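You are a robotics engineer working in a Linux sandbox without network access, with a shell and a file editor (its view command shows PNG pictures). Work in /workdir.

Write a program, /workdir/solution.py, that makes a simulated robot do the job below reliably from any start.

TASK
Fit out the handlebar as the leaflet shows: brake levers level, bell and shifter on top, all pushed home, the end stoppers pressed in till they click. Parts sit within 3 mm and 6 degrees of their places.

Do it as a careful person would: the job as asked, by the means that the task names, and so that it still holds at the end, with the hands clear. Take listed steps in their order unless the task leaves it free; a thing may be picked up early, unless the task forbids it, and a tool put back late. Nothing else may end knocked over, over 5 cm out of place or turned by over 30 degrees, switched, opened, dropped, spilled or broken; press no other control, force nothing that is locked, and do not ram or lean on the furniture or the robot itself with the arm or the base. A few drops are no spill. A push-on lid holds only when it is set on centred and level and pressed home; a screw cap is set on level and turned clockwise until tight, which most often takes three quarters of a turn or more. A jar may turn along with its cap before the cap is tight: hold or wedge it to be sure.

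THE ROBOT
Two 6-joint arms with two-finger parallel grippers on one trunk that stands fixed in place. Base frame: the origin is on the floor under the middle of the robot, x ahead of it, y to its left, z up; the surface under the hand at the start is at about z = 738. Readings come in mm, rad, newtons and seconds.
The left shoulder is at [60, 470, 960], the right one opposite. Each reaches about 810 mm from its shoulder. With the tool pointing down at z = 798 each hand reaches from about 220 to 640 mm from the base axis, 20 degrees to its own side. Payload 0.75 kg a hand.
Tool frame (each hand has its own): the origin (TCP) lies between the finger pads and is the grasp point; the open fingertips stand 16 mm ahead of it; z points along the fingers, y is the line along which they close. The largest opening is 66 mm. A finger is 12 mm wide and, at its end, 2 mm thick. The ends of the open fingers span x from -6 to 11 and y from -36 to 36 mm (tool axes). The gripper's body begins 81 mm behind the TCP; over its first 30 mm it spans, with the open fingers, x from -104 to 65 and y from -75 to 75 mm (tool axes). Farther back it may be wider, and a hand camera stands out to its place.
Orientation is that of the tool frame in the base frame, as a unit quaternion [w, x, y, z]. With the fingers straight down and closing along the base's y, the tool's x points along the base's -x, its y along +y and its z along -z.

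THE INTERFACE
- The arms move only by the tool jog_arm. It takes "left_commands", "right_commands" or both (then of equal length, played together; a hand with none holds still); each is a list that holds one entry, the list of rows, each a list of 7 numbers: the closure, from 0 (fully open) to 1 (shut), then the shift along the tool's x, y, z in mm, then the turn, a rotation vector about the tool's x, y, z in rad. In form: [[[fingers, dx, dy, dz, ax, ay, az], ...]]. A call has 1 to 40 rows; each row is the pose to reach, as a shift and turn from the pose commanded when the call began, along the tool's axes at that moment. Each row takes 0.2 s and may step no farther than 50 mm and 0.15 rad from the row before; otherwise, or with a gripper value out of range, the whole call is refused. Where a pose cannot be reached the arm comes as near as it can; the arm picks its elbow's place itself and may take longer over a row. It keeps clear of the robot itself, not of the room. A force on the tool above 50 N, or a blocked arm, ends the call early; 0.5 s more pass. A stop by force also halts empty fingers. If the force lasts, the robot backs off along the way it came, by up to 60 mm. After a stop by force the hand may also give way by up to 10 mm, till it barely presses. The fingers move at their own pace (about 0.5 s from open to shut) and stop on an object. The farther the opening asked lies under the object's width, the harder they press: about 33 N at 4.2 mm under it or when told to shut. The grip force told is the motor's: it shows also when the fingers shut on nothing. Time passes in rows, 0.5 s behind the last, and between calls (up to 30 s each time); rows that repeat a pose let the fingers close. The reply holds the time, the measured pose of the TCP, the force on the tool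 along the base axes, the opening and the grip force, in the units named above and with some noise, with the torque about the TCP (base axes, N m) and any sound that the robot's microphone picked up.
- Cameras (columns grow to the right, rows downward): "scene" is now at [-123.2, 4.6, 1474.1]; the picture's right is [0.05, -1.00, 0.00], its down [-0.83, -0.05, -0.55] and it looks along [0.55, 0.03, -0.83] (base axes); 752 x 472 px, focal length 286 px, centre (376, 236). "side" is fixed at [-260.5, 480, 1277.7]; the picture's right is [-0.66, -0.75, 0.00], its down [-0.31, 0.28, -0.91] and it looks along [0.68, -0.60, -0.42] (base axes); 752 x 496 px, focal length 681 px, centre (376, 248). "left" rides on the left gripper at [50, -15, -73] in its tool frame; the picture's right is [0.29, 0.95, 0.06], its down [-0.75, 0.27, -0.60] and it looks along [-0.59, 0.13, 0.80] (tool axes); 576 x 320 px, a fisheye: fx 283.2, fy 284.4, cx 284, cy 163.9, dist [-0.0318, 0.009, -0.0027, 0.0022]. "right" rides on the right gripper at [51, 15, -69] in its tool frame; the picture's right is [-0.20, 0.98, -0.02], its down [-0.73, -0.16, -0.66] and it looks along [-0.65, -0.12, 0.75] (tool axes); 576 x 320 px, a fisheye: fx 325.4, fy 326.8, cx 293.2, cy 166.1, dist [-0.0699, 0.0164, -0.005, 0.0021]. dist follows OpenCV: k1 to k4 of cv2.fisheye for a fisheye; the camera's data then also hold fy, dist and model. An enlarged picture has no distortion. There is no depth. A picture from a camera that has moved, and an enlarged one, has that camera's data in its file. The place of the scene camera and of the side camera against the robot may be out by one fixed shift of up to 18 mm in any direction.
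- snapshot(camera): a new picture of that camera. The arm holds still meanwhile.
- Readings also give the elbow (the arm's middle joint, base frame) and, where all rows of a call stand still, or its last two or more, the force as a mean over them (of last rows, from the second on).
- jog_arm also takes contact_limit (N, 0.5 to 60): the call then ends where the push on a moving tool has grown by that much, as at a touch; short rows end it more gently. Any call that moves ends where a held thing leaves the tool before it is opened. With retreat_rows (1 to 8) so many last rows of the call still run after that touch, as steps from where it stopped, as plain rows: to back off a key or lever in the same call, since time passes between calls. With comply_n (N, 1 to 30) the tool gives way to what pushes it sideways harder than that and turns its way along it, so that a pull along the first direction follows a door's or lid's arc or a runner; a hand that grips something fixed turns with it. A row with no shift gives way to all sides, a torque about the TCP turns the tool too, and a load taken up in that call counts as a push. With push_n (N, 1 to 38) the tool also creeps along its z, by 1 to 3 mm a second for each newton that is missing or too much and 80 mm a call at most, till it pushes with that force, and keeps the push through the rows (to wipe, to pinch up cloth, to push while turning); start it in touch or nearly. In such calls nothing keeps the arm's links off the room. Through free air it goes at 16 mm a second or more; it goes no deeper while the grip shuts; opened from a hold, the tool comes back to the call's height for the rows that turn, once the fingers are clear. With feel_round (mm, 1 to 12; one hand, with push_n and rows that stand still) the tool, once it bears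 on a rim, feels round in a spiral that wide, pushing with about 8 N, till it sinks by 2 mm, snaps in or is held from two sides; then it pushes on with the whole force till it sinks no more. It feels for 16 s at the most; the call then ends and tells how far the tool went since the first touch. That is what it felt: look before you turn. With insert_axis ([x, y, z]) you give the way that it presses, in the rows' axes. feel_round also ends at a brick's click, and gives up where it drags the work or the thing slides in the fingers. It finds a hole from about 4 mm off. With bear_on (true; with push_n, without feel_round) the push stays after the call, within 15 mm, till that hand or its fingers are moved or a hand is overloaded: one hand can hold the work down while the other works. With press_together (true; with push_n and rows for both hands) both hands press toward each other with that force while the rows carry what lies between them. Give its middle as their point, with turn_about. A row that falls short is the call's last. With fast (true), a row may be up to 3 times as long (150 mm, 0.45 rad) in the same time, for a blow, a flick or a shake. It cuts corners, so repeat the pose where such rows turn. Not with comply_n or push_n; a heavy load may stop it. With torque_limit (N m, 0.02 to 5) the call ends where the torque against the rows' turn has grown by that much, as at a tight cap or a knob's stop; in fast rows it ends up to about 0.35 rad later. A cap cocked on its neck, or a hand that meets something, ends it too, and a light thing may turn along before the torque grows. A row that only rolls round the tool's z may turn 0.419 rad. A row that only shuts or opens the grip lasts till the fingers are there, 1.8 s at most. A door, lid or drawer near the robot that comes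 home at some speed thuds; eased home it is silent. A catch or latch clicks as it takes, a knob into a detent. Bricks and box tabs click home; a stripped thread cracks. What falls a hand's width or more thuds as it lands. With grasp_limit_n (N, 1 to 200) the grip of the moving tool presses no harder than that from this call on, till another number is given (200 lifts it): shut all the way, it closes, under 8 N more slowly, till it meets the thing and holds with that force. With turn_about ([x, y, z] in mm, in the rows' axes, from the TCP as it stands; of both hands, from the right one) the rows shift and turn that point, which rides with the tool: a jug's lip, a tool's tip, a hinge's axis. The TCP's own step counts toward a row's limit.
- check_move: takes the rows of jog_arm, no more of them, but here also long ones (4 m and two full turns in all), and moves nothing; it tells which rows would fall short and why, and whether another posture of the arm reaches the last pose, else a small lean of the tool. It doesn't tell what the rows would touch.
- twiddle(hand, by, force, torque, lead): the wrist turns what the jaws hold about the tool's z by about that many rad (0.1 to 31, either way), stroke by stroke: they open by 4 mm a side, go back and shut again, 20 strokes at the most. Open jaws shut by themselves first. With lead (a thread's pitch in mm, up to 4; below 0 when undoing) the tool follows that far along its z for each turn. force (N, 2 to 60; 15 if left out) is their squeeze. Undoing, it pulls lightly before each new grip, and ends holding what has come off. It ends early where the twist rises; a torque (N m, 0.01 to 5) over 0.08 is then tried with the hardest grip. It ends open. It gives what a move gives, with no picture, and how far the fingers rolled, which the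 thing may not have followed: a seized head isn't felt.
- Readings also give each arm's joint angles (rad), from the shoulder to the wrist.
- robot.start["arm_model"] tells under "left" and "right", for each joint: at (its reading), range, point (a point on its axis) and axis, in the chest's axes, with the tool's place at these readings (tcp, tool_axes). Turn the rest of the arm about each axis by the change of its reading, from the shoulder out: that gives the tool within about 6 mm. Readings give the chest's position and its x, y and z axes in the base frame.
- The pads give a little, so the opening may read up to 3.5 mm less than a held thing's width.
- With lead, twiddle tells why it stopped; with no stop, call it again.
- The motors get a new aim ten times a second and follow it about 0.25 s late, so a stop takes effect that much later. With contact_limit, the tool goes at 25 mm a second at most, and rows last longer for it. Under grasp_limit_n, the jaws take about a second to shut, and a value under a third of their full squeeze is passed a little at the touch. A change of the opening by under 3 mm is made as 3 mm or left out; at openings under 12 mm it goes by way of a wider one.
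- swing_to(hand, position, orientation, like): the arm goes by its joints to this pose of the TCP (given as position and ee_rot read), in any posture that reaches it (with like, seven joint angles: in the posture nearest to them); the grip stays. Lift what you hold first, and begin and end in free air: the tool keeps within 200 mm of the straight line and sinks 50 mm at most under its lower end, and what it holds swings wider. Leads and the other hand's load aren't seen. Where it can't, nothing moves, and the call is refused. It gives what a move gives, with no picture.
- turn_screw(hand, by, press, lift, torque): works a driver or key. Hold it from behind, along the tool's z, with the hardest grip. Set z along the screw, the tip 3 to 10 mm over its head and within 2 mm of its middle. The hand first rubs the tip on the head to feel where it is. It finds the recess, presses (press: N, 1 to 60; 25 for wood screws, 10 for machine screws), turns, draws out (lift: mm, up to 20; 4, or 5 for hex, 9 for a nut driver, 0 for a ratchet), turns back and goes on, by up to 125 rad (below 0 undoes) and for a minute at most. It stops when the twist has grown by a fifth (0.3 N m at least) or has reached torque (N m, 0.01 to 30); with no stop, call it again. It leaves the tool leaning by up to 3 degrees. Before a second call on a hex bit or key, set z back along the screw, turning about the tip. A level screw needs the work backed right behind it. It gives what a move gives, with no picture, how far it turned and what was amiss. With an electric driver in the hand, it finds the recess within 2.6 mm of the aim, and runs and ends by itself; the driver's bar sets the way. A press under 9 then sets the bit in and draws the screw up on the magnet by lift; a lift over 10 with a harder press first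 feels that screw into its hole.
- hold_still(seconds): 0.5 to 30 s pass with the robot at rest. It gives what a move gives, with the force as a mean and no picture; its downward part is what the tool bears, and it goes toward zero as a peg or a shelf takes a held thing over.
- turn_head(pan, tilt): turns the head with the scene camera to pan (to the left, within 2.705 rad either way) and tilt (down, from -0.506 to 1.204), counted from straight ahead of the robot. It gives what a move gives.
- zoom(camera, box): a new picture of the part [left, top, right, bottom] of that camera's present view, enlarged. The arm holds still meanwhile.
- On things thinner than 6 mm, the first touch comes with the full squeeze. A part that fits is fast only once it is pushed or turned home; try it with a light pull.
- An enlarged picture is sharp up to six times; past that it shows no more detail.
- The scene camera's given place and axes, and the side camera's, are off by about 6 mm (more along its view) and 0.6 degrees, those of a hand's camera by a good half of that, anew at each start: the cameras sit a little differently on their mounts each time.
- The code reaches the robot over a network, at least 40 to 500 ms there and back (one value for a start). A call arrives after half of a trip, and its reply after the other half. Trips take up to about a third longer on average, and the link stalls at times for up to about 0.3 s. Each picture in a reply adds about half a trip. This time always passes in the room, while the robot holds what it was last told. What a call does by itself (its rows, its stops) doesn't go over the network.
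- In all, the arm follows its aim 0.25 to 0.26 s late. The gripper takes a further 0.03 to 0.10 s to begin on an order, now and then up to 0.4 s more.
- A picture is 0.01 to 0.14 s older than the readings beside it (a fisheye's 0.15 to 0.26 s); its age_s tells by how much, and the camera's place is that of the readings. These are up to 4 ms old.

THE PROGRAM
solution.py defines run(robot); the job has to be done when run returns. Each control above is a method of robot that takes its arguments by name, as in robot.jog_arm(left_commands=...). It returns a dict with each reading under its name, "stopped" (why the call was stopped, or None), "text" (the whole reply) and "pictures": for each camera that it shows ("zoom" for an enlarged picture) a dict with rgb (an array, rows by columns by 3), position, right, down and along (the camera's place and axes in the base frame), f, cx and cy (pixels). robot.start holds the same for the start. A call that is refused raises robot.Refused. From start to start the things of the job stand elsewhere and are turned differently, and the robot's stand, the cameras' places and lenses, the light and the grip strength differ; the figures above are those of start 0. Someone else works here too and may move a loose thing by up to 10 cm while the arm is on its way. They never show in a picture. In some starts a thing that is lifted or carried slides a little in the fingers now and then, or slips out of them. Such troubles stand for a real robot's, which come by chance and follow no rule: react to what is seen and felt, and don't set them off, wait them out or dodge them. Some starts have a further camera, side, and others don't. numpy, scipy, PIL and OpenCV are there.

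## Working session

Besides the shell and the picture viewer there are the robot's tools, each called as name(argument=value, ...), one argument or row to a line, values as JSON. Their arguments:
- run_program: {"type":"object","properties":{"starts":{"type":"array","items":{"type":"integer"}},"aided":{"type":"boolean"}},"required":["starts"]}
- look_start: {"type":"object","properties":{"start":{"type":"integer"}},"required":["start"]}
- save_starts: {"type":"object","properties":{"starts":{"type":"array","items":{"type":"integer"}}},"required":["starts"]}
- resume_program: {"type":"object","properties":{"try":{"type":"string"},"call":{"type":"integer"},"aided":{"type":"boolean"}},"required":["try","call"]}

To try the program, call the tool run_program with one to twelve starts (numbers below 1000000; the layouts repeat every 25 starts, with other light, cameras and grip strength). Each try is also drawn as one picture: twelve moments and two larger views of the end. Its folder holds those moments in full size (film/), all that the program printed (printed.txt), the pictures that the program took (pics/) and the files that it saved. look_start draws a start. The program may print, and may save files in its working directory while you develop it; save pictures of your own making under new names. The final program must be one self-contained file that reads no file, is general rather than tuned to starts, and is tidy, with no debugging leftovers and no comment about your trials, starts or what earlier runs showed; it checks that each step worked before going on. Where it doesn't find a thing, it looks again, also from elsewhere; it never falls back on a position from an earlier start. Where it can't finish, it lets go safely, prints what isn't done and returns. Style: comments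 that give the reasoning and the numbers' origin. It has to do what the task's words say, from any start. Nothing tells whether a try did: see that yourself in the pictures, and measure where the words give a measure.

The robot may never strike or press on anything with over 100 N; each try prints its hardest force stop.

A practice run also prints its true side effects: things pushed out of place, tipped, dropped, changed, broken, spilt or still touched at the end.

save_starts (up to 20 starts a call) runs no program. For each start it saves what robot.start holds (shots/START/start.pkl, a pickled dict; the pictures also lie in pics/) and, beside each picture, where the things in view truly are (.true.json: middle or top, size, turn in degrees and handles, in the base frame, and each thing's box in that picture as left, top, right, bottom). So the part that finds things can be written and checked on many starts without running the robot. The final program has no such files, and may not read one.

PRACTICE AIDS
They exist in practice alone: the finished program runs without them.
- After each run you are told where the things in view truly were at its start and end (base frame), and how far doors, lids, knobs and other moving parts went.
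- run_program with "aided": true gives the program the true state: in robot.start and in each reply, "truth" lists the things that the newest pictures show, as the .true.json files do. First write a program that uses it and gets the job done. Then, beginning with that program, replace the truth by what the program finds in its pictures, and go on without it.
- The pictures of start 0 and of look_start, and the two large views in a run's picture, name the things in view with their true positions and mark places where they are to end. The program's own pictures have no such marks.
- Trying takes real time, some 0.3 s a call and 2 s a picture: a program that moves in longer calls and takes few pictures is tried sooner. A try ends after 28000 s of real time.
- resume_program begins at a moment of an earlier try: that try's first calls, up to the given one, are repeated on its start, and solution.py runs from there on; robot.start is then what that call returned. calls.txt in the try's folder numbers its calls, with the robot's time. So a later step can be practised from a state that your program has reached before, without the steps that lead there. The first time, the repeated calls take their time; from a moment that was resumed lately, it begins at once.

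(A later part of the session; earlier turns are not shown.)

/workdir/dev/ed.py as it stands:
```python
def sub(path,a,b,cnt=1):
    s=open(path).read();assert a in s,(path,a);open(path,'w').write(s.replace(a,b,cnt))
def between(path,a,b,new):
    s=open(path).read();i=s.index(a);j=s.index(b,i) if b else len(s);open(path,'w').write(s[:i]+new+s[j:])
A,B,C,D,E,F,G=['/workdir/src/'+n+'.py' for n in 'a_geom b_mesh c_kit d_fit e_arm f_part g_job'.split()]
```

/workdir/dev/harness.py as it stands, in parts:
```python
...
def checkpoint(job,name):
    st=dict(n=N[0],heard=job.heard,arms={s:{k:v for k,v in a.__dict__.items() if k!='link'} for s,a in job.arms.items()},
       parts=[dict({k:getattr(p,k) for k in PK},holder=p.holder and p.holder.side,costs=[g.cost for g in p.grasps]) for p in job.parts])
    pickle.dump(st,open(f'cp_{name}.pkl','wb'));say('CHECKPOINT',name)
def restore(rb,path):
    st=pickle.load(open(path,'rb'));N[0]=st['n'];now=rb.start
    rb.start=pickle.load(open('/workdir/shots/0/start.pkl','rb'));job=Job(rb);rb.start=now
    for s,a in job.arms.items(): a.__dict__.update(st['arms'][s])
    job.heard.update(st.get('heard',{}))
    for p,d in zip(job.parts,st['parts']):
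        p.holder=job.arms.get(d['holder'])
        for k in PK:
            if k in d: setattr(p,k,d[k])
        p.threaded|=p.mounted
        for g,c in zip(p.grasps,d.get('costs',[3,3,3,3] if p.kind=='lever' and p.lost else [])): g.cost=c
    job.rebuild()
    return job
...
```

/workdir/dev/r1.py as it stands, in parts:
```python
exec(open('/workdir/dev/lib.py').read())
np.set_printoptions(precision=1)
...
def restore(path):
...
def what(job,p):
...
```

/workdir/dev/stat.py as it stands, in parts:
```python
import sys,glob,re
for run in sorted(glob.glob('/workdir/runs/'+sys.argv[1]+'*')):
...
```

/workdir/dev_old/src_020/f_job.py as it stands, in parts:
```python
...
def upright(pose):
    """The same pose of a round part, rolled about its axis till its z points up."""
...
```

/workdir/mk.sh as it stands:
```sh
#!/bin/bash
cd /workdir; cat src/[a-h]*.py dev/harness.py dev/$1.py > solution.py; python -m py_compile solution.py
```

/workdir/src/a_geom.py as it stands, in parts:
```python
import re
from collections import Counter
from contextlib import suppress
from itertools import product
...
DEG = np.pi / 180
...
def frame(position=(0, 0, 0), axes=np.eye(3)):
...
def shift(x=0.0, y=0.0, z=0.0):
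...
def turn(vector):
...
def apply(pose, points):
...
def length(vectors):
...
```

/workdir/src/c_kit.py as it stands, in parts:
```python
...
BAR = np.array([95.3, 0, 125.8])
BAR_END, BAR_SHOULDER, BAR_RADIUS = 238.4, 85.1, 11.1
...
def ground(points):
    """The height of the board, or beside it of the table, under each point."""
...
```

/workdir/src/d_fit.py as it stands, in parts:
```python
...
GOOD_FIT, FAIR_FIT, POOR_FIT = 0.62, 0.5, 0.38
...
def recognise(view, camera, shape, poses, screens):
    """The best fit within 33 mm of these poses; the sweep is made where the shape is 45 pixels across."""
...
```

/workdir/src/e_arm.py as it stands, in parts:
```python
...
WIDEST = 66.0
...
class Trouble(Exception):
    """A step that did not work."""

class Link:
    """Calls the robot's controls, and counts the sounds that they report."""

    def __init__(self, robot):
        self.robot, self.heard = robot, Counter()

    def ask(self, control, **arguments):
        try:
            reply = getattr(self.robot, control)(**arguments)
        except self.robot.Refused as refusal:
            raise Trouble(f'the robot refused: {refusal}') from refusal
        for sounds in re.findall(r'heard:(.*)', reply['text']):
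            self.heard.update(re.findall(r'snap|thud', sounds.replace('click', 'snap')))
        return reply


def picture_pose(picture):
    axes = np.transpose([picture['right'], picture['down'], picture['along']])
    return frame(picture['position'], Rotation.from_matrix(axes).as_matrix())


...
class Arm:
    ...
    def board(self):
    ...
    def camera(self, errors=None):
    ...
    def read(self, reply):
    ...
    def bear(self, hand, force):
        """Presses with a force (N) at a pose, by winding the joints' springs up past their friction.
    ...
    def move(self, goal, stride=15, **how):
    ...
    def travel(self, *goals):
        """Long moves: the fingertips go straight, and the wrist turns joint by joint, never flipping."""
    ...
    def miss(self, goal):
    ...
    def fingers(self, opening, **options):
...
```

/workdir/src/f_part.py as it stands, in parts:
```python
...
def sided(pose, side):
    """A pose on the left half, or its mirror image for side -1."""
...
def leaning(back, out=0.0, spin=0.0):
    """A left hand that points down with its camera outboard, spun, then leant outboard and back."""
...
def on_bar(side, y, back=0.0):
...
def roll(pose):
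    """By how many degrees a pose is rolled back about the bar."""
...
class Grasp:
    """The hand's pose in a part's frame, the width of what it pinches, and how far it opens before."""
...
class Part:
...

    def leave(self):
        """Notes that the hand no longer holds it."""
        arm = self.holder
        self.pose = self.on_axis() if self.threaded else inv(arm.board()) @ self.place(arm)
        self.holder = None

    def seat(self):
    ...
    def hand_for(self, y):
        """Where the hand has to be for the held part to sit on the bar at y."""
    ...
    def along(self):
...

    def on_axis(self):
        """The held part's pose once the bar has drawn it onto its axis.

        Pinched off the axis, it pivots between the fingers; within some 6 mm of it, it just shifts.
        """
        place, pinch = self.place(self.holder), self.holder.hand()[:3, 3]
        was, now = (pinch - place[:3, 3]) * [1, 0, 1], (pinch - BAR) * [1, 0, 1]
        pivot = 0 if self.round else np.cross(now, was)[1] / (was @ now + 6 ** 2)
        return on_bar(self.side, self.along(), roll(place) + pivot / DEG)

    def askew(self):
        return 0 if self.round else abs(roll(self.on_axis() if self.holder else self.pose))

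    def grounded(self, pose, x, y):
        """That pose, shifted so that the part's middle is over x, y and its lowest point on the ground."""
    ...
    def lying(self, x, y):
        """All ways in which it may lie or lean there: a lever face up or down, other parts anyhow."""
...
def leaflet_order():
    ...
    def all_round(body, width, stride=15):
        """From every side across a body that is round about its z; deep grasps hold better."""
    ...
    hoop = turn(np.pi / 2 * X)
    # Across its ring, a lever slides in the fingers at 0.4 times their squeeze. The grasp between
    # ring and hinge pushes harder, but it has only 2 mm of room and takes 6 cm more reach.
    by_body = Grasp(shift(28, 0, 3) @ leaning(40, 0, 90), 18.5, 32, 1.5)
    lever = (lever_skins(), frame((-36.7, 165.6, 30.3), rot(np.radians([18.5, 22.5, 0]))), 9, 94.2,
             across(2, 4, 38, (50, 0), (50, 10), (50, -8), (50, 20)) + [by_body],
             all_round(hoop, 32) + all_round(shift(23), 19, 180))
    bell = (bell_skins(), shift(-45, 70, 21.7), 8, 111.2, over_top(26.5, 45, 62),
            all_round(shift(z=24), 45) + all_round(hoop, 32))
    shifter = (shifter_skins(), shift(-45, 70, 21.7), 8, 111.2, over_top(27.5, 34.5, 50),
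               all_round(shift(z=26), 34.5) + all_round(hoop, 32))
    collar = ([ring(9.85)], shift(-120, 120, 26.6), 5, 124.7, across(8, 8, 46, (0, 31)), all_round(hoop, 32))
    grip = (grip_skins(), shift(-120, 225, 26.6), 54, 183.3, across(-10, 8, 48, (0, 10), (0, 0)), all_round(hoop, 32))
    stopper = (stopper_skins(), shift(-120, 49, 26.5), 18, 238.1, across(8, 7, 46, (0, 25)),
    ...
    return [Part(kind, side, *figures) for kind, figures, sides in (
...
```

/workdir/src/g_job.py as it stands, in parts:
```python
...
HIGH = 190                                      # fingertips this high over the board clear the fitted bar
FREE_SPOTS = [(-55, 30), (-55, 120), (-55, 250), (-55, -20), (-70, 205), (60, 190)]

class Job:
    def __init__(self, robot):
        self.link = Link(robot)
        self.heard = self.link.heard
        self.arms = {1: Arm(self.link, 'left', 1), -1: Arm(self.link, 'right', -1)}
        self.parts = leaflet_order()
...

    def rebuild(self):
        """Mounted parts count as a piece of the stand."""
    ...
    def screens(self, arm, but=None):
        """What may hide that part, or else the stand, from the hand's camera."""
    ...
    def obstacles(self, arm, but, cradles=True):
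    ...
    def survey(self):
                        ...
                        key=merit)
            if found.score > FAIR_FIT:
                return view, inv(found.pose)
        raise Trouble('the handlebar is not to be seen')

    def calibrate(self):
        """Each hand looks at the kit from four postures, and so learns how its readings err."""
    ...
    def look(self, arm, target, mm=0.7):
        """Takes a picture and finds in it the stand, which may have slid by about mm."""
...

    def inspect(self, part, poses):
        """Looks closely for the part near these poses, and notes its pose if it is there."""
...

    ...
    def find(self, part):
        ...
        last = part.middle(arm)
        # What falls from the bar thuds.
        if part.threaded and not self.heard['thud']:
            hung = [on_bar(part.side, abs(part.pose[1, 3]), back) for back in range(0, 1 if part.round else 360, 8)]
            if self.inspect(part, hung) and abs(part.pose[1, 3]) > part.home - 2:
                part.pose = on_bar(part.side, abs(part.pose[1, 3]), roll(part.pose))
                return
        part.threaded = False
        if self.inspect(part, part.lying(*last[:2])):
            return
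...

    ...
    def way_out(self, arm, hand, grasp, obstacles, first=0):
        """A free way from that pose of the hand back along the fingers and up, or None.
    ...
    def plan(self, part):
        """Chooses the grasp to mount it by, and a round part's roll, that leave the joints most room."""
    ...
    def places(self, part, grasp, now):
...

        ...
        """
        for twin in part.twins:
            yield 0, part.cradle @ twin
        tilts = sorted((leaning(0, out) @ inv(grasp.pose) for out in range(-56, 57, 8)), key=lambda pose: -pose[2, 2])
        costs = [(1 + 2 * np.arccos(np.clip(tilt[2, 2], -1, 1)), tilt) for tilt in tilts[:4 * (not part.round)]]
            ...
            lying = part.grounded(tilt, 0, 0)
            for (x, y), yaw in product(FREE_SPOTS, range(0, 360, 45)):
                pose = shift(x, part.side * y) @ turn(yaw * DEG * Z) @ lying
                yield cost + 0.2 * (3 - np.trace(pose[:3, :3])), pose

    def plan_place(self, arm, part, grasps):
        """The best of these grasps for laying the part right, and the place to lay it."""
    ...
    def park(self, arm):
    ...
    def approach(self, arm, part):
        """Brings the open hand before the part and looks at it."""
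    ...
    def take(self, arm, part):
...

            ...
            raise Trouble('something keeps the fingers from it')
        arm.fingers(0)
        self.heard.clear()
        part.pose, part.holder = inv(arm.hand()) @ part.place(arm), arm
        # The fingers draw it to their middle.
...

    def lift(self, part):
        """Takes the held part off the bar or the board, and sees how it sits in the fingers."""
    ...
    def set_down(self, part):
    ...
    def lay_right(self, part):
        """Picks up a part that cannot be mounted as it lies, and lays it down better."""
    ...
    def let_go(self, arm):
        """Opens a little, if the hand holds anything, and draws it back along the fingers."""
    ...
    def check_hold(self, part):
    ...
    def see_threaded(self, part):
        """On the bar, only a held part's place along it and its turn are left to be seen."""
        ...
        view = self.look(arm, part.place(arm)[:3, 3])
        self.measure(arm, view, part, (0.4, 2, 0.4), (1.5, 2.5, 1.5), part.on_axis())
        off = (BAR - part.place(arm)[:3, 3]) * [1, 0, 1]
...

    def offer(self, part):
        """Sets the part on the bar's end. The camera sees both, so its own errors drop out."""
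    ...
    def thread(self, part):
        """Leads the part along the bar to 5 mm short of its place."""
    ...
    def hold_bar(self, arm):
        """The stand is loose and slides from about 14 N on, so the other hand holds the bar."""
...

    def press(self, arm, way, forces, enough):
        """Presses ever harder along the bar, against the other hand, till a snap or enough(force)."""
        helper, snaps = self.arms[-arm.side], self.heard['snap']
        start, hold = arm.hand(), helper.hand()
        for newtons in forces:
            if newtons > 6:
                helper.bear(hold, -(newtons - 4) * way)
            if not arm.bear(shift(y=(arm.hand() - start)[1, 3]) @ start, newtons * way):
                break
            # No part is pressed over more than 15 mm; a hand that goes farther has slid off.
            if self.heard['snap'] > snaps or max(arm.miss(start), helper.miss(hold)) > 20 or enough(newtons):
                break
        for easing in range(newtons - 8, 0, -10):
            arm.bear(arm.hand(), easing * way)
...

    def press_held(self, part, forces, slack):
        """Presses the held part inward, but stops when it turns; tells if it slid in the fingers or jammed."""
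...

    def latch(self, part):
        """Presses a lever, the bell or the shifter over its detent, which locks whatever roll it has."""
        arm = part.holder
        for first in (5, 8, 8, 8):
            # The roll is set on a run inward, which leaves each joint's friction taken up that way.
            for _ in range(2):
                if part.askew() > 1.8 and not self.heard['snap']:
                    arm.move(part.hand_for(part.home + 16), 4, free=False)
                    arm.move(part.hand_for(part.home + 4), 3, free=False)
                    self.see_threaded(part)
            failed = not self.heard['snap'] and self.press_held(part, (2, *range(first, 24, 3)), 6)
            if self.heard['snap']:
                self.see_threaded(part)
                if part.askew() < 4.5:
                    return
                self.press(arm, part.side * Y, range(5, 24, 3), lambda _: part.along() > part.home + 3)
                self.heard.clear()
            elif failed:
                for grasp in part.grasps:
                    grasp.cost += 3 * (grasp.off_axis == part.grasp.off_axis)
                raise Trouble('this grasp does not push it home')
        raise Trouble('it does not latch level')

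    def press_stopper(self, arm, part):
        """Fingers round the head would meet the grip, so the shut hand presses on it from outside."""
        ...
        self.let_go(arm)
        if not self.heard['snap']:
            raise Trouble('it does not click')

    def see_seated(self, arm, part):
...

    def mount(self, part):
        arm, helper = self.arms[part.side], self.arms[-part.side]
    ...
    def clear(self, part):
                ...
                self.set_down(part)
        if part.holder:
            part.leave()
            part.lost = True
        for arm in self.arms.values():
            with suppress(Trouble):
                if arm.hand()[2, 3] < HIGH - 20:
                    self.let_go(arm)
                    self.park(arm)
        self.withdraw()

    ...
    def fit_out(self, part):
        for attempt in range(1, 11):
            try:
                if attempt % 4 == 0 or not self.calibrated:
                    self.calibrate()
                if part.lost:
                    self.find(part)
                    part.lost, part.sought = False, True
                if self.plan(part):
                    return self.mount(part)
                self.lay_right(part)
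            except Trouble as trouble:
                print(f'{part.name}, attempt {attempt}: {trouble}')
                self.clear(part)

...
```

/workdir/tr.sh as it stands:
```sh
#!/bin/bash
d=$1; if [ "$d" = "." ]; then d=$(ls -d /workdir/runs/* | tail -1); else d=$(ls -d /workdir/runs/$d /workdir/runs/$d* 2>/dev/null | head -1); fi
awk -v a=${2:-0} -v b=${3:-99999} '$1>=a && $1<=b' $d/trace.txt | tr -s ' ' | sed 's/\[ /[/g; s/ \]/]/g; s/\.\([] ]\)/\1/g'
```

```bash
cd /workdir && python - <<'EOF'
exec(open('dev/ed.py').read())
sub(F,"all_round(shift(z=24), 45)","all_round(shift(z=27), 45)")
EOF
python dev/r2.py 037/1:621:2 037/5:185:2
cat > dev/r3.py <<'EOF'
__name__='x';exec(open('/workdir/dev/r1.py').read())
for r in('25','27','43','49'):
  for cp,k,att in(('right_shifter',4,turn(np.pi/2*X)),('right_grip',8,turn(-np.pi/2*X)),('left_stopper',9,turn(np.pi/2*X))):
    job=restore(f"/workdir/runs/031_start{r}/cp_{cp}.pkl");p=job.parts[k]
    for x,y in FREE_SPOTS[:3]:
        p.pose=p.grounded(att,x,y*p.side);t=time.time();print(r,p.name,x,y,what(job,p),'%ds'%(time.time()-t),flush=True)
EOF
timeout 550 python dev/r3.py
```

```text
037/1:621:2 left {'tilt': 3072, 'up': 1000, 'ease': 136, 'self': 162, 'obs': 192, 'ground': 30, 'ok': 16}
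037/1:621:2 right {'tilt': 3072, 'up': 1000, 'ease': 518, 'self': 16, 'ground': 2}
left hand z [ 0.6 -0.3 -0.8] w45 -> [-54.2 249.8  23.3] axis [0.5 0.9 0. ]
037/5:185:2 left {'tilt': 2880, 'up': 1124, 'ground': 109, 'obs': 13, 'self': 130, 'ease': 352}
037/5:185:2 right {'tilt': 2880, 'up': 1124, 'ease': 604}
it lies where no hand can take it
25 left collar -55 30 left hand z [ 0. -0. -1.] w32 -> [-54.7  30.8   5.9] axis [-0.  0.  1.] 1s
25 left collar -55 120 left hand z [ 0. -0. -1.] w32 -> [-54.7  30.8   5.9] axis [-0.  0.  1.] 2s
25 left collar -55 250 left hand z [ 0.  -0.8 -0.6] w32 -> [-120.1  120.5   27.6] axis [ 0. -1.  0.] 3s
25 left stopper -55 30 left hand z [ 0.5  0.  -0.9] w32 -> [-55.1  30.1  10.7] axis [-0.  0. -1.] 5s
25 left stopper -55 120 left hand z [ 0.5  0.  -0.9] w32 -> [-55.1  30.1  10.7] axis [-0.  0. -1.] 9s
25 left stopper -55 250 left hand z [ 0.5  0.  -0.9] w32 -> [-55.1  30.1  10.7] axis [-0.  0. -1.] 12s
25 right stopper -55 30 right hand z [-0.   0.8 -0.6] w17 -> [-120.8  -50.6   27.5] axis [-0.  1.  0.] 6s
25 right stopper -55 120 right hand z [ 0.5  0.  -0.9] w32 -> [-55.9 -31.2  10.7] axis [-0.  0.  1.] 10s
25 right stopper -55 250 right hand z [-0.2  0.8 -0.5] w17 -> [-120.8  -50.6   27.5] axis [-0.  1.  0.] 13s
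27 left collar -55 30 left hand z [-0. -0. -1.] w32 -> [-55.6  30.7   5.9] axis [0. 0. 1.] 2s
27 left collar -55 120 left hand z [ 0.5  0.3 -0.8] w32 -> [-120.5  120.8   27.6] axis [-0. -1. -0.] 3s
27 left collar -55 250 left hand z [-0.  -0.6 -0.8] w32 -> [-120.5  120.8   27.6] axis [-0. -1.  0.] 3s
27 left stopper -55 30 left hand z [ 0.  -0.8 -0.6] w17 -> [-120.3   49.4   27.5] axis [-0.  1.  0.] 8s
27 left stopper -55 120 left hand z [-0.2 -0.8 -0.6] w17 -> [-120.3   49.4   27.5] axis [-0.  1.  0.] 10s
27 left stopper -55 250 left hand z [ 0.2  0.8 -0.6] w17 -> [-120.3   49.4   27.5] axis [-0.  1.  0.] 11s
27 right stopper -55 30 right hand z [ 0.5  0.  -0.9] w32 -> [-54.  -30.2  10.7] axis [-0.  0.  1.] 3s
27 right stopper -55 120 right hand z [ 0.5  0.  -0.9] w32 -> [-54.  -30.2  10.7] axis [-0.  0.  1.] 9s
27 right stopper -55 250 right hand z [ 0.5  0.  -0.9] w32 -> [-54.  -30.2  10.7] axis [-0.  0.  1.] 14s
43 left collar -55 30 left hand z [ 0.6 -0.2 -0.8] w32 -> [-123.1  120.4   27.6] axis [-0. -1. -0.] 2s
43 left collar -55 120 left hand z [ 0.6 -0.  -0.8] w32 -> [-123.1  120.4   27.6] axis [-0. -1. -0.] 3s
43 left collar -55 250 left hand z [-0.  -0.6 -0.8] w32 -> [-123.1  120.4   27.6] axis [-0. -1.  0.] 3s
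43 left stopper -55 30 left hand z [ 0.8 -0.  -0.6] w17 -> [-125.    50.1   27.5] axis [0. 1. 0.] 9s
43 left stopper -55 120 left hand z [ 0.8 -0.  -0.6] w17 -> [-125.    50.1   27.5] axis [0. 1. 0.] 11s
43 left stopper -55 250 left hand z [ 0.2  0.8 -0.6] w17 -> [-125.    50.1   27.5] axis [0. 1. 0.] 14s
43 right stopper -55 30 right hand z [ 0.1  0.5 -0.9] w32 -> [-60.1 -29.4  10.7] axis [0. 0. 1.] 2s
43 right stopper -55 120 right hand z [ 0.5 -0.  -0.9] w32 -> [ -61.2 -119.4   10.7] axis [0. 0. 1.] 6s
43 right stopper -55 250 right hand z [ 0.5 -0.  -0.9] w32 -> [ -61.2 -119.4   10.7] axis [0. 0. 1.] 13s
49 left collar -55 30 left hand z [ 0.3  0.  -1. ] w32 -> [-56.1  30.3   5.9] axis [-0.  0.  1.] 1s
49 left collar -55 120 left hand z [ 0. -0. -1.] w32 -> [-56.1 120.3   5.9] axis [-0.  0.  1.] 3s
49 left collar -55 250 left hand z [ 0. -0. -1.] w32 -> [-56.1 120.3   5.9] axis [-0.  0.  1.] 4s
49 left stopper -55 30 left hand z [ 0.5  0.  -0.9] w32 -> [-56.2  30.7  10.7] axis [-0.  0. -1.] 5s
49 left stopper -55 120 left hand z [ 0.5  0.  -0.9] w32 -> [-56.2  30.7  10.7] axis [-0.  0. -1.] 11s
49 left stopper -55 250 left hand z [ 0.5  0.  -0.9] w32 -> [-56.2  30.7  10.7] axis [-0.  0. -1.] 14s
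49 right stopper -55 30 right hand z [ 0.8 -0.  -0.6] w17 -> [-121.7  -48.3   27.5] axis [0. 1. 0.] 7s
49 right stopper -55 120 right hand z [ 0.8 -0.  -0.6] w17 -> [-121.7  -48.3   27.5] axis [0. 1. 0.] 10s
49 right stopper -55 250 right hand z [ 0.8 -0.2 -0.6] w17 -> [-121.7  -48.3   27.5] axis [0. 1. 0.] 11s
```

```bash
cd /workdir && python - <<'EOF'
exec(open('dev/ed.py').read())
sub(G,'''        for twin in part.twins:
            yield 0, part.cradle @ twin
''','''        # Tipped by less than 17 degrees, even a collar falls back upright.
        for twin, tip in product(part.twins, (0, -12, 12)):
            yield abs(tip) / 30, part.cradle @ shift(z=abs(tip) / 8) @ turn(tip * DEG * X) @ twin
''')
sub(G,'''            for (x, y), yaw in product(FREE_SPOTS, range(0, 360, 45)):
                pose = shift(x, part.side * y) @ turn(yaw * DEG * Z) @ lying
                yield cost + 0.2 * (3 - np.trace(pose[:3, :3])), pose
''','''            for (x, y), yaw in product(FREE_SPOTS, range(0, 360, 45)):
                pose = shift(x, part.side * y) @ turn(yaw * DEG * Z) @ lying
                if tilt is not now or length((pose - now)[:2, 3]) > 30:
                    yield cost + 0.2 * (3 - np.trace(pose[:3, :3])), pose
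''')
sub(G,"FREE_SPOTS = [(-55, 30), (-55, 120), (-55, 250),","FREE_SPOTS = [(-55, 120), (-55, 250), (-55, 30),")
sub(G,'''                    if found.score > FAIR_FIT:
                        part.pose = place if part.threaded else inv(arm.board()) @ place
                    return found.score > FAIR_FIT
        return False
''','''                    if found.score < FAIR_FIT or not (part.threaded or self.may_lie(arm, part, place)):
                        return False
                    part.pose = place if part.threaded else inv(arm.board()) @ place
                    return True
        return False

    def may_lie(self, arm, part, place):
        """Whether the part would rest there on the board or a cradle, and not inside something else."""
        points = apply(place, part.shape.cloud)
        gaps = cKDTree(self.obstacles(arm, part, cradles=False)).query(points)[0]
        return -6 < min(points[:, 2] - ground(points)) < 19 and np.mean(gaps < 3) < 0.15
''')
EOF
timeout 570 python dev/r3.py | awk '{ if ($0 ~ /-> \[-1/) a++; else {b++; print} } END {print a,b}' | cut -c1-40 | tr '\n' ';'
```

```text
25 left stopper -55 120 left hand z [ 0.;25 left stopper -55 30 left hand z [ 0.5;27 right stopper -55 120 right hand z [ ;27 right stopper -55 250 right hand z [ ;27 right stopper -55 30 right hand z [ 0;43 right stopper -55 120 right hand z [ ;43 right stopper -55 250 right hand z [ ;43 right stopper -55 30 right hand z [ 0;49 left collar -55 120 left hand z [ 0. ;49 left collar -55 30 left hand z [ 0.3 ;49 left stopper -55 120 left hand z [ 0.;49 left stopper -55 30 left hand z [ 0.5;24 12;
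```

```bash
cd /workdir && cat s.sh pr.sh t.sh; ./pr.sh 037_start1 130 164 r | cut -c1-150 | tail -24; python cs.py 300 5 037/1:157,160,163,173,185,247,255,259,263,431
```

```text
#!/bin/bash
# short trace of one arm: s.sh run from to l|r
o=r; [ "$4" = r ] && o=l
/workdir/t.sh $1 $2 $3 | grep -v " $o bear\| $o move\| $o travel\|CHECKP" | sed 's/ chi .*//; s/ w 66.*//' | cut -c1-112 | awk '{k=$1 $2 $3} /fit/ && k==p {printf " /%s",$4; next} {p=k; printf "\n%s",$0}'; echo
#!/bin/bash
# presses of one arm: pr.sh run from to l|r
/workdir/t.sh $1 $2 $3 | grep " $4 bear\| $4 move\|PART\|TEXT\|TROUB" | sed 's/ err .* P / P /; s/ axis.*roll/ roll/; s/PART [a-z]* [a-z]*/part/; s/ [lr] bear//; s/ w .*//' | cut -c1-70 | awk '/part/{printf "  |%s",$0;next}{printf "\n%s",$0}'; echo
#!/bin/bash
/workdir/tr.sh $1 $2 $3 | sed 's/ sd \[.*//; s/ q \[.*//; s/ F \[[^]]*\]//' | cut -c1-140

130 r move at [97.7 -253.1 123.5] P [-2 0 3]
131 r move at [98.1 -239.3 123.2] P [1 1 -2]  |132 part (true [565 -221 881] |roll| 1.3) [0.4 -237 -0.1] roll -0.0
133 r move at [98.2 -223.2 123] P [-1 -0 -2]  |134 part (true [563 -206 880] |roll| 0.7) [0.2 -221.1 -0.4] roll 0.1
135 r move at [98.6 -188.2 122.8] P [-3 -1 0]  |136 part (true [560 -172 880] |roll| 0.0) [0.5 -186.4 -0.4] roll -0.0
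137 r move at [98.9 -143.6 122.6] P [-3 -1 2]  |138 part (true [556 -130 881] |roll| 0.7) [1.5 -141.1 -0.8] roll -0.0
139 r move at [99 -101.1 122.8] P [-1 0 -1]  |140 part (true [552 -89 881] |roll| 0.7) [0.4 -100.3 -0.1] roll 0.0
141 [0 2 0] at [98.1 -98.3 123.6] P [0 2 -0]
142 [0 5 0] at [98.3 -97.9 123.4] P [-3 4 2]
144 [0 8 0] at [98.4 -97.8 123.1] P [-2 7 3]  |145 part (true [552 -85 881] |roll| 0.7) [0.4 -95.5 -0.1] roll 0.0
147 [0 11 0] at [99.3 -97.5 123.1] P [-3 10 3]  |148 part (true [552 -84 880] |roll| 0.7) [0.4 -95.5 -0.2] roll 0.0
150 [0 14 0] at [98.8 -96.8 122.8] P [-4 12 2]  |151 part (true [552 -84 880] |roll| 0.7) [0.5 -95.5 -0.3] roll -0.0
153 [0 17 0] at [99.1 -95 123] P [-7 13 4]  |154 part (true [552 -84 880] |roll| 0.7) [0.4 -95.3 -0.2] roll -0.0
155 TEXT jog_arm None ['heard: snap']
156 [0 20 0] at [93.9 -77 126.8] P [-9 8 3]
157 [0 12 0] at [93.9 -76.9 126.8] P [-2 11 0]
159 [0 2 0] at [94.2 -76.8 127] P [-2 2 -1]
161 [0 0 0] at [94.1 -76.2 127] P [-0 -1 1]
163 TROUBLE mount it is not where it should be
164 TEXT jog_arm stopped in row 5 (right hand): the held thing left th
```

View /workdir/v/o.png

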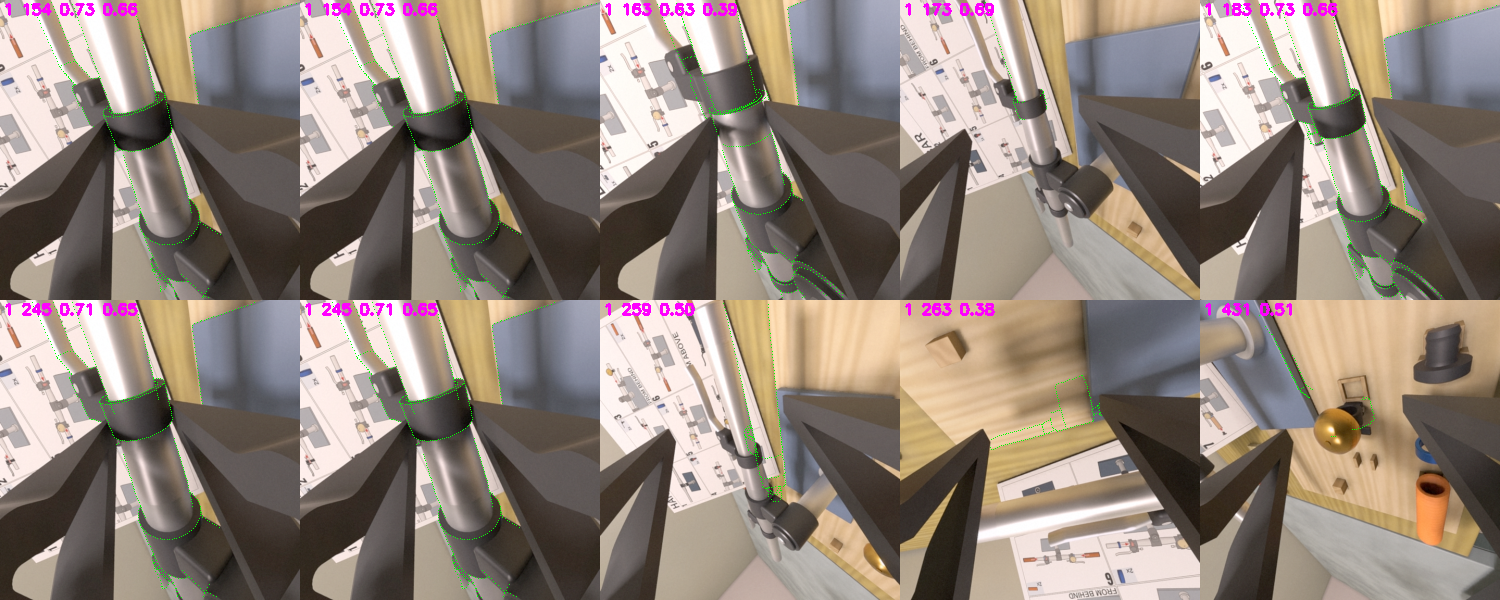

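```bash
cd /workdir && grep -ho "heard: [a-z, ]*" runs/*/trace.txt | sort | uniq -c; python - <<'EOF'
exec(open('dev/ed.py').read())
between(E,"class Link:","def picture_pose(",'''class Link:
    """Calls the robot's controls and listens: a catch snaps as it takes and pops as it lets go."""

    def __init__(self, robot):
        self.robot = robot
        self.snapped = self.thudded = False

    def ask(self, control, **arguments):
        try:
            reply = getattr(self.robot, control)(**arguments)
        except self.robot.Refused as refusal:
            raise Trouble(f'the robot refused: {refusal}') from refusal
        for sound in re.findall(r'\\w+', ' '.join(re.findall(r'heard:(.*)', reply['text']))):
            self.snapped = sound in ('snap', 'click') or self.snapped and sound != 'pop'
            self.thudded |= sound == 'thud'
        return reply


''')
sub(A,"from collections import Counter\n","")
sub(G,"        self.heard = self.link.heard\n","")
between(G,"    def inspect(","    def may_lie(",'''    def inspect(self, part, poses, hung=False):
        """Looks closely for the part near these poses, and notes its pose if it is there."""
        spot = np.median([apply(pose, part.centre) for pose in poses], axis=0)
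        for side, back, spin in product((part.side, -part.side), (55, 40, 20) if hung else (10, 30, 50), (0, 90, 45)):
            arm, hand = self.arms[side], frame(spot) @ sided(leaning(back, 0, spin), side) @ shift(12, 0, -15)
            way = self.way_out(arm, hand, Grasp(hand, 0, WIDEST), self.obstacles(arm, part), 1)
            if way:
                break
        else:
            return False
        arm.opening = WIDEST
        arm.travel(*way[:0:-1])
        view = self.look(arm, spot, 3) if hung else arm.view(spot, 0.62)
        found = recognise(view, arm.camera(), part.shape, poses, self.screens(arm, part))
        place = arm.camera() @ found.pose
        arm.travel(*way[2:])
        self.park(arm)
        if found.score < FAIR_FIT or not (part.may_hang(place) if hung else self.may_lie(arm, part, place)):
            return False
        part.threaded = hung
        part.pose = on_bar(part.side, abs(place[1, 3]), roll(place)) if hung else inv(arm.board()) @ place
        return True

''')
between(G,"        # What falls from the bar thuds.","        if self.inspect(part, part.lying(*last[:2])):",'''        # What falls from the bar thuds.
        fallen, self.link.thudded = self.link.thudded, False
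        if part.threaded and not fallen:
            for y in np.arange(part.home + 15, BAR_END + part.front, 50):
                rolls = range(0, 1 if part.round else 360, 8)
                if self.inspect(part, [on_bar(part.side, y, back) for back in rolls], hung=True):
                    return
''')
sub(F,'''    def askew(self):''','''    def may_hang(self, place):
        return length((place[:3, 3] - BAR)[[0, 2]]) < 5 and self.home - 3 < abs(place[1, 3]) < BAR_END + self.front

    def askew(self):''')
sub(G,"        arm.fingers(0)\n        self.heard.clear()\n","        arm.fingers(0)\n        self.link.thudded = False\n")
sub(F,'''    def on_axis(self):
        """The held part's pose once the bar has drawn it onto its axis.
''','''    def on_axis(self, y=None):
        """The held part's pose once the bar has drawn it onto its axis, at y if that is known.
''')
sub(F,"on_bar(self.side, self.along(), roll(place) + pivot / DEG)","on_bar(self.side, y or self.along(), roll(place) + pivot / DEG)")
sub(G,"(1.5, 2.5, 1.5), part.on_axis())","(1.5, 2.5, 1.5), part.on_axis(self.link.snapped and part.home))")
between(G,"    def press(self","        for easing in",'''    def press(self, arm, way, forces, enough):
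        """Presses ever harder along the bar, against the other hand, till a snap, a pop or enough(force)."""
        helper, snapped = self.arms[-arm.side], self.link.snapped
        start, hold = arm.hand(), helper.hand()
        for newtons in forces:
            if newtons > 6:
                helper.bear(hold, -(newtons - 4) * way)
            if self.link.snapped != snapped or not arm.bear(shift(y=(arm.hand() - start)[1, 3]) @ start, newtons * way):
                break
            # No part is pressed over more than 15 mm; a hand that goes farther has slid off.
            if self.link.snapped != snapped or max(arm.miss(start), helper.miss(hold)) > 20 or enough(newtons):
                break
''')
between(G,"    def latch(","    def press_stopper(",'''    def latch(self, part):
        """Presses a lever, the bell or the shifter over its detent, which locks whatever roll it has."""
        arm = part.holder
        for first in (5, 8, 8, 8):
            if self.link.snapped:
                self.press(arm, part.side * Y, range(5, 24, 3), lambda _: part.along() > part.home + 3)
            # The roll is set on a run inward, which leaves each joint's friction taken up that way.
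            for _ in range(2):
                if part.askew() > 1.8 and not self.link.snapped:
                    arm.move(part.hand_for(part.home + 16), 4, free=False)
                    arm.move(part.hand_for(part.home + 4), 3, free=False)
                    self.see_threaded(part)
            failed = not self.link.snapped and self.press_held(part, (2, *range(first, 24, 3)), 6)
            if self.link.snapped:
                self.see_threaded(part)
                if part.askew() < MOST_ROLL:
                    return
            elif failed:
                for grasp in part.grasps:
                    grasp.cost += 3 * (grasp.off_axis == part.grasp.off_axis)
                raise Trouble('this grasp does not push it home')
        raise Trouble('it does not latch level')

''')
sub(G,'''            if self.link.snapped:
                self.press(arm, part.side * Y''','''            if self.link.snapped and part.askew() > MOST_ROLL:
                self.press(arm, part.side * Y''')
sub(G,"if not self.heard['snap']:\n            raise","if not self.link.snapped:\n            raise")
between(G,"    def mount(","        if part.holder:\n            part.leave()",'''    def put_on(self, arm, part):
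        if not self.plan(part):
            raise Trouble('it cannot be taken as it lies')
        if part.latches:
            self.hold_bar(self.arms[-part.side])
        self.take(arm, part)
        if not part.threaded:
            self.lift(part)
            self.offer(part)
        self.thread(part)
        if part.kind == 'stopper':
            self.press_held(part, range(2, 21, 3), 3)
            if part.along() > part.home + 5:
                raise Trouble('it sticks')
        elif part.latches:
            self.latch(part)
        else:
            self.press(arm, -part.side * Y, (3, 5, 6, 6), lambda newtons: newtons > 3 and part.along() < part.home + 1)
        part.leave(self.link.snapped)
        self.let_go(arm)
        self.see_seated(arm, part)
        if part.kind == 'stopper' and not self.link.snapped:
            self.press_stopper(arm, part)
            arm.fingers(WIDEST)
            part.pose = part.seat()
            self.see_seated(arm, part)

    def is_home(self, part):
        return (part.threaded and abs(abs(part.pose[1, 3]) - part.home) < MOST_GAP and part.askew() < MOST_ROLL
                and (self.link.snapped or not part.latches))

    def mount(self, part):
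        arm, helper = self.arms[part.side], self.arms[-part.side]
        self.approach(arm, part)
        if not self.is_home(part):
            self.put_on(arm, part)
        if not self.is_home(part):
            raise Trouble('it is not home')
        part.mounted, self.link.snapped = True, False
        self.rebuild()
        self.retire(helper)
        self.park(arm)

    def retire(self, arm):
        if arm.hand()[2, 3] < HIGH - 20:
            self.let_go(arm)
            self.park(arm)

    def clear(self, part):
        """After a trouble: lays down what is held, unless it has latched, and takes both hands away."""
        if part.holder and not self.link.snapped:
            with suppress(Trouble):
                self.check_hold(part)
                if part.threaded:
                    self.lift(part)
                self.set_down(part)
''')
sub(G,'''        if part.holder:
            part.leave()
            part.lost = True
        for arm in self.arms.values():
            with suppress(Trouble):
                if arm.hand()[2, 3] < HIGH - 20:
                    self.let_go(arm)
                    self.park(arm)
''','''        if part.holder:
            part.leave(self.link.snapped)
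            part.lost = not self.link.snapped
        for arm in self.arms.values():
            with suppress(Trouble):
                self.retire(arm)
''')
sub(F,'''    def leave(self):
        """Notes that the hand no longer holds it."""
        arm = self.holder
        self.pose = self.on_axis() if self.threaded''','''    def leave(self, latched=False):
        """Notes that the hand no longer holds it."""
        arm = self.holder
        self.pose = self.on_axis(latched and self.home) if self.threaded''')
sub(G,'''        for attempt in range(1, 11):
            try:
''','''        for attempt in range(1, 11):
            if part.mounted:
                break
            try:
''')
sub(G,'''                if self.plan(part):
                    return self.mount(part)
                self.lay_right(part)
''','''                if self.plan(part):
                    self.mount(part)
                else:
                    self.lay_right(part)
''')
H='dev/harness.py'
sub(H,"job.heard.update(st.get('heard',{}))","job.link.snapped,job.link.thudded=st.get('sounds',(False,False))")
sub(H,"heard=job.heard,","sounds=(job.link.snapped,job.link.thudded),")
sub('dev/lib.py',"import sys,","from collections import Counter\nimport sys,")
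EOF
grep -n "heard" src/*.py; ./mk.sh t5; python dev/r1.py 037/9:495:5; cat dev/stat.py
```

```text
      3 heard: pop
    220 heard: snap
     24 heard: thud
      4 heard: thud, thud
      4 heard: thud, thud, thud
src/e_arm.py:34:        for sound in re.findall(r'\w+', ' '.join(re.findall(r'heard:(.*)', reply['text']))):
037/9:495:5 right collar [-135.7 -225.8   20.3] axis [1. 0. 0.] low 4.7 mount 0s
import sys,glob,re
for run in sorted(glob.glob('/workdir/runs/'+sys.argv[1]+'*')):
    out=[];f=0;last='';n0=22;wig=0;off=''
    for l in open(run+'/trace.txt'):
        m=re.search(r' bear \[([^]]*)\]',l)
        if m: f=max(f,abs(float(m[1].split()[1])))
        if ' wiggle' in l: wig+=1
        if 'PART' in l: last=l
        if 'CHECKPOINT' in l and 'cal' not in l:
            n=int(l.split()[0]);r=re.search(r'\|roll\| (\S+)\)',last);y=abs(float(re.search(r'\[([^]]*)\] axis',last)[1].split()[1]))
            out.append('%s %dN%s %.1f%s'%(l.split('_')[-1][:2],f,'w'*wig,y,' r%.0f/%.0f'%(float(last.split()[-1]),float(r[1])) if r else ''));f=wig=0;n0=n
    print(run.split('start')[1],'|'.join(out))
```

```bash
cd /workdir && python - <<'EOF'
exec(open('dev/ed.py').read())
sub(G,"FREE_SPOTS =","MOST_GAP, MOST_ROLL = 2.4, 4.5                  # the task's 3 mm and 6 degrees, less the camera's error\nFREE_SPOTS =")
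EOF
./mk.sh t5; cat > dev/lint.py <<'EOF'
import ast,sys,builtins,re
src=open(sys.argv[1]).read();t=ast.parse(src)
defs=set(dir(builtins));used=set();attrs=set();methods=set()
for n in ast.walk(t):
    if isinstance(n,ast.Name): (used if isinstance(n.ctx,ast.Load) else defs).add(n.id)
    elif isinstance(n,(ast.FunctionDef,ast.ClassDef)): defs.add(n.name);methods.add(n.name)
    elif isinstance(n,ast.arg): defs.add(n.arg)
    elif isinstance(n,ast.alias): defs.add((n.asname or n.name))
    elif isinstance(n,ast.ExceptHandler) and n.name: defs.add(n.name)
    elif isinstance(n,ast.Attribute): (attrs if isinstance(n.ctx,ast.Load) else methods).add(n.attr)
print('undefined',used-defs);print('unused',(defs|methods)-set(dir(builtins))-used-attrs)
own={n.attr for n in ast.walk(t) if isinstance(n,ast.Attribute) and isinstance(n.value,ast.Name) and n.value.id in('self','arm','part','helper','grasp','view','job','found')}
print('unknown attrs',own-methods);print('long lines',[i+1 for i,l in enumerate(src.split('\n')) if len(l)>120])
EOF
cat src/[a-h]*.py > /tmp/s.py; python dev/lint.py /tmp/s.py
```

```text
undefined set()
unused {'__init__', '_'}
unknown attrs {'append'}
long lines []
```

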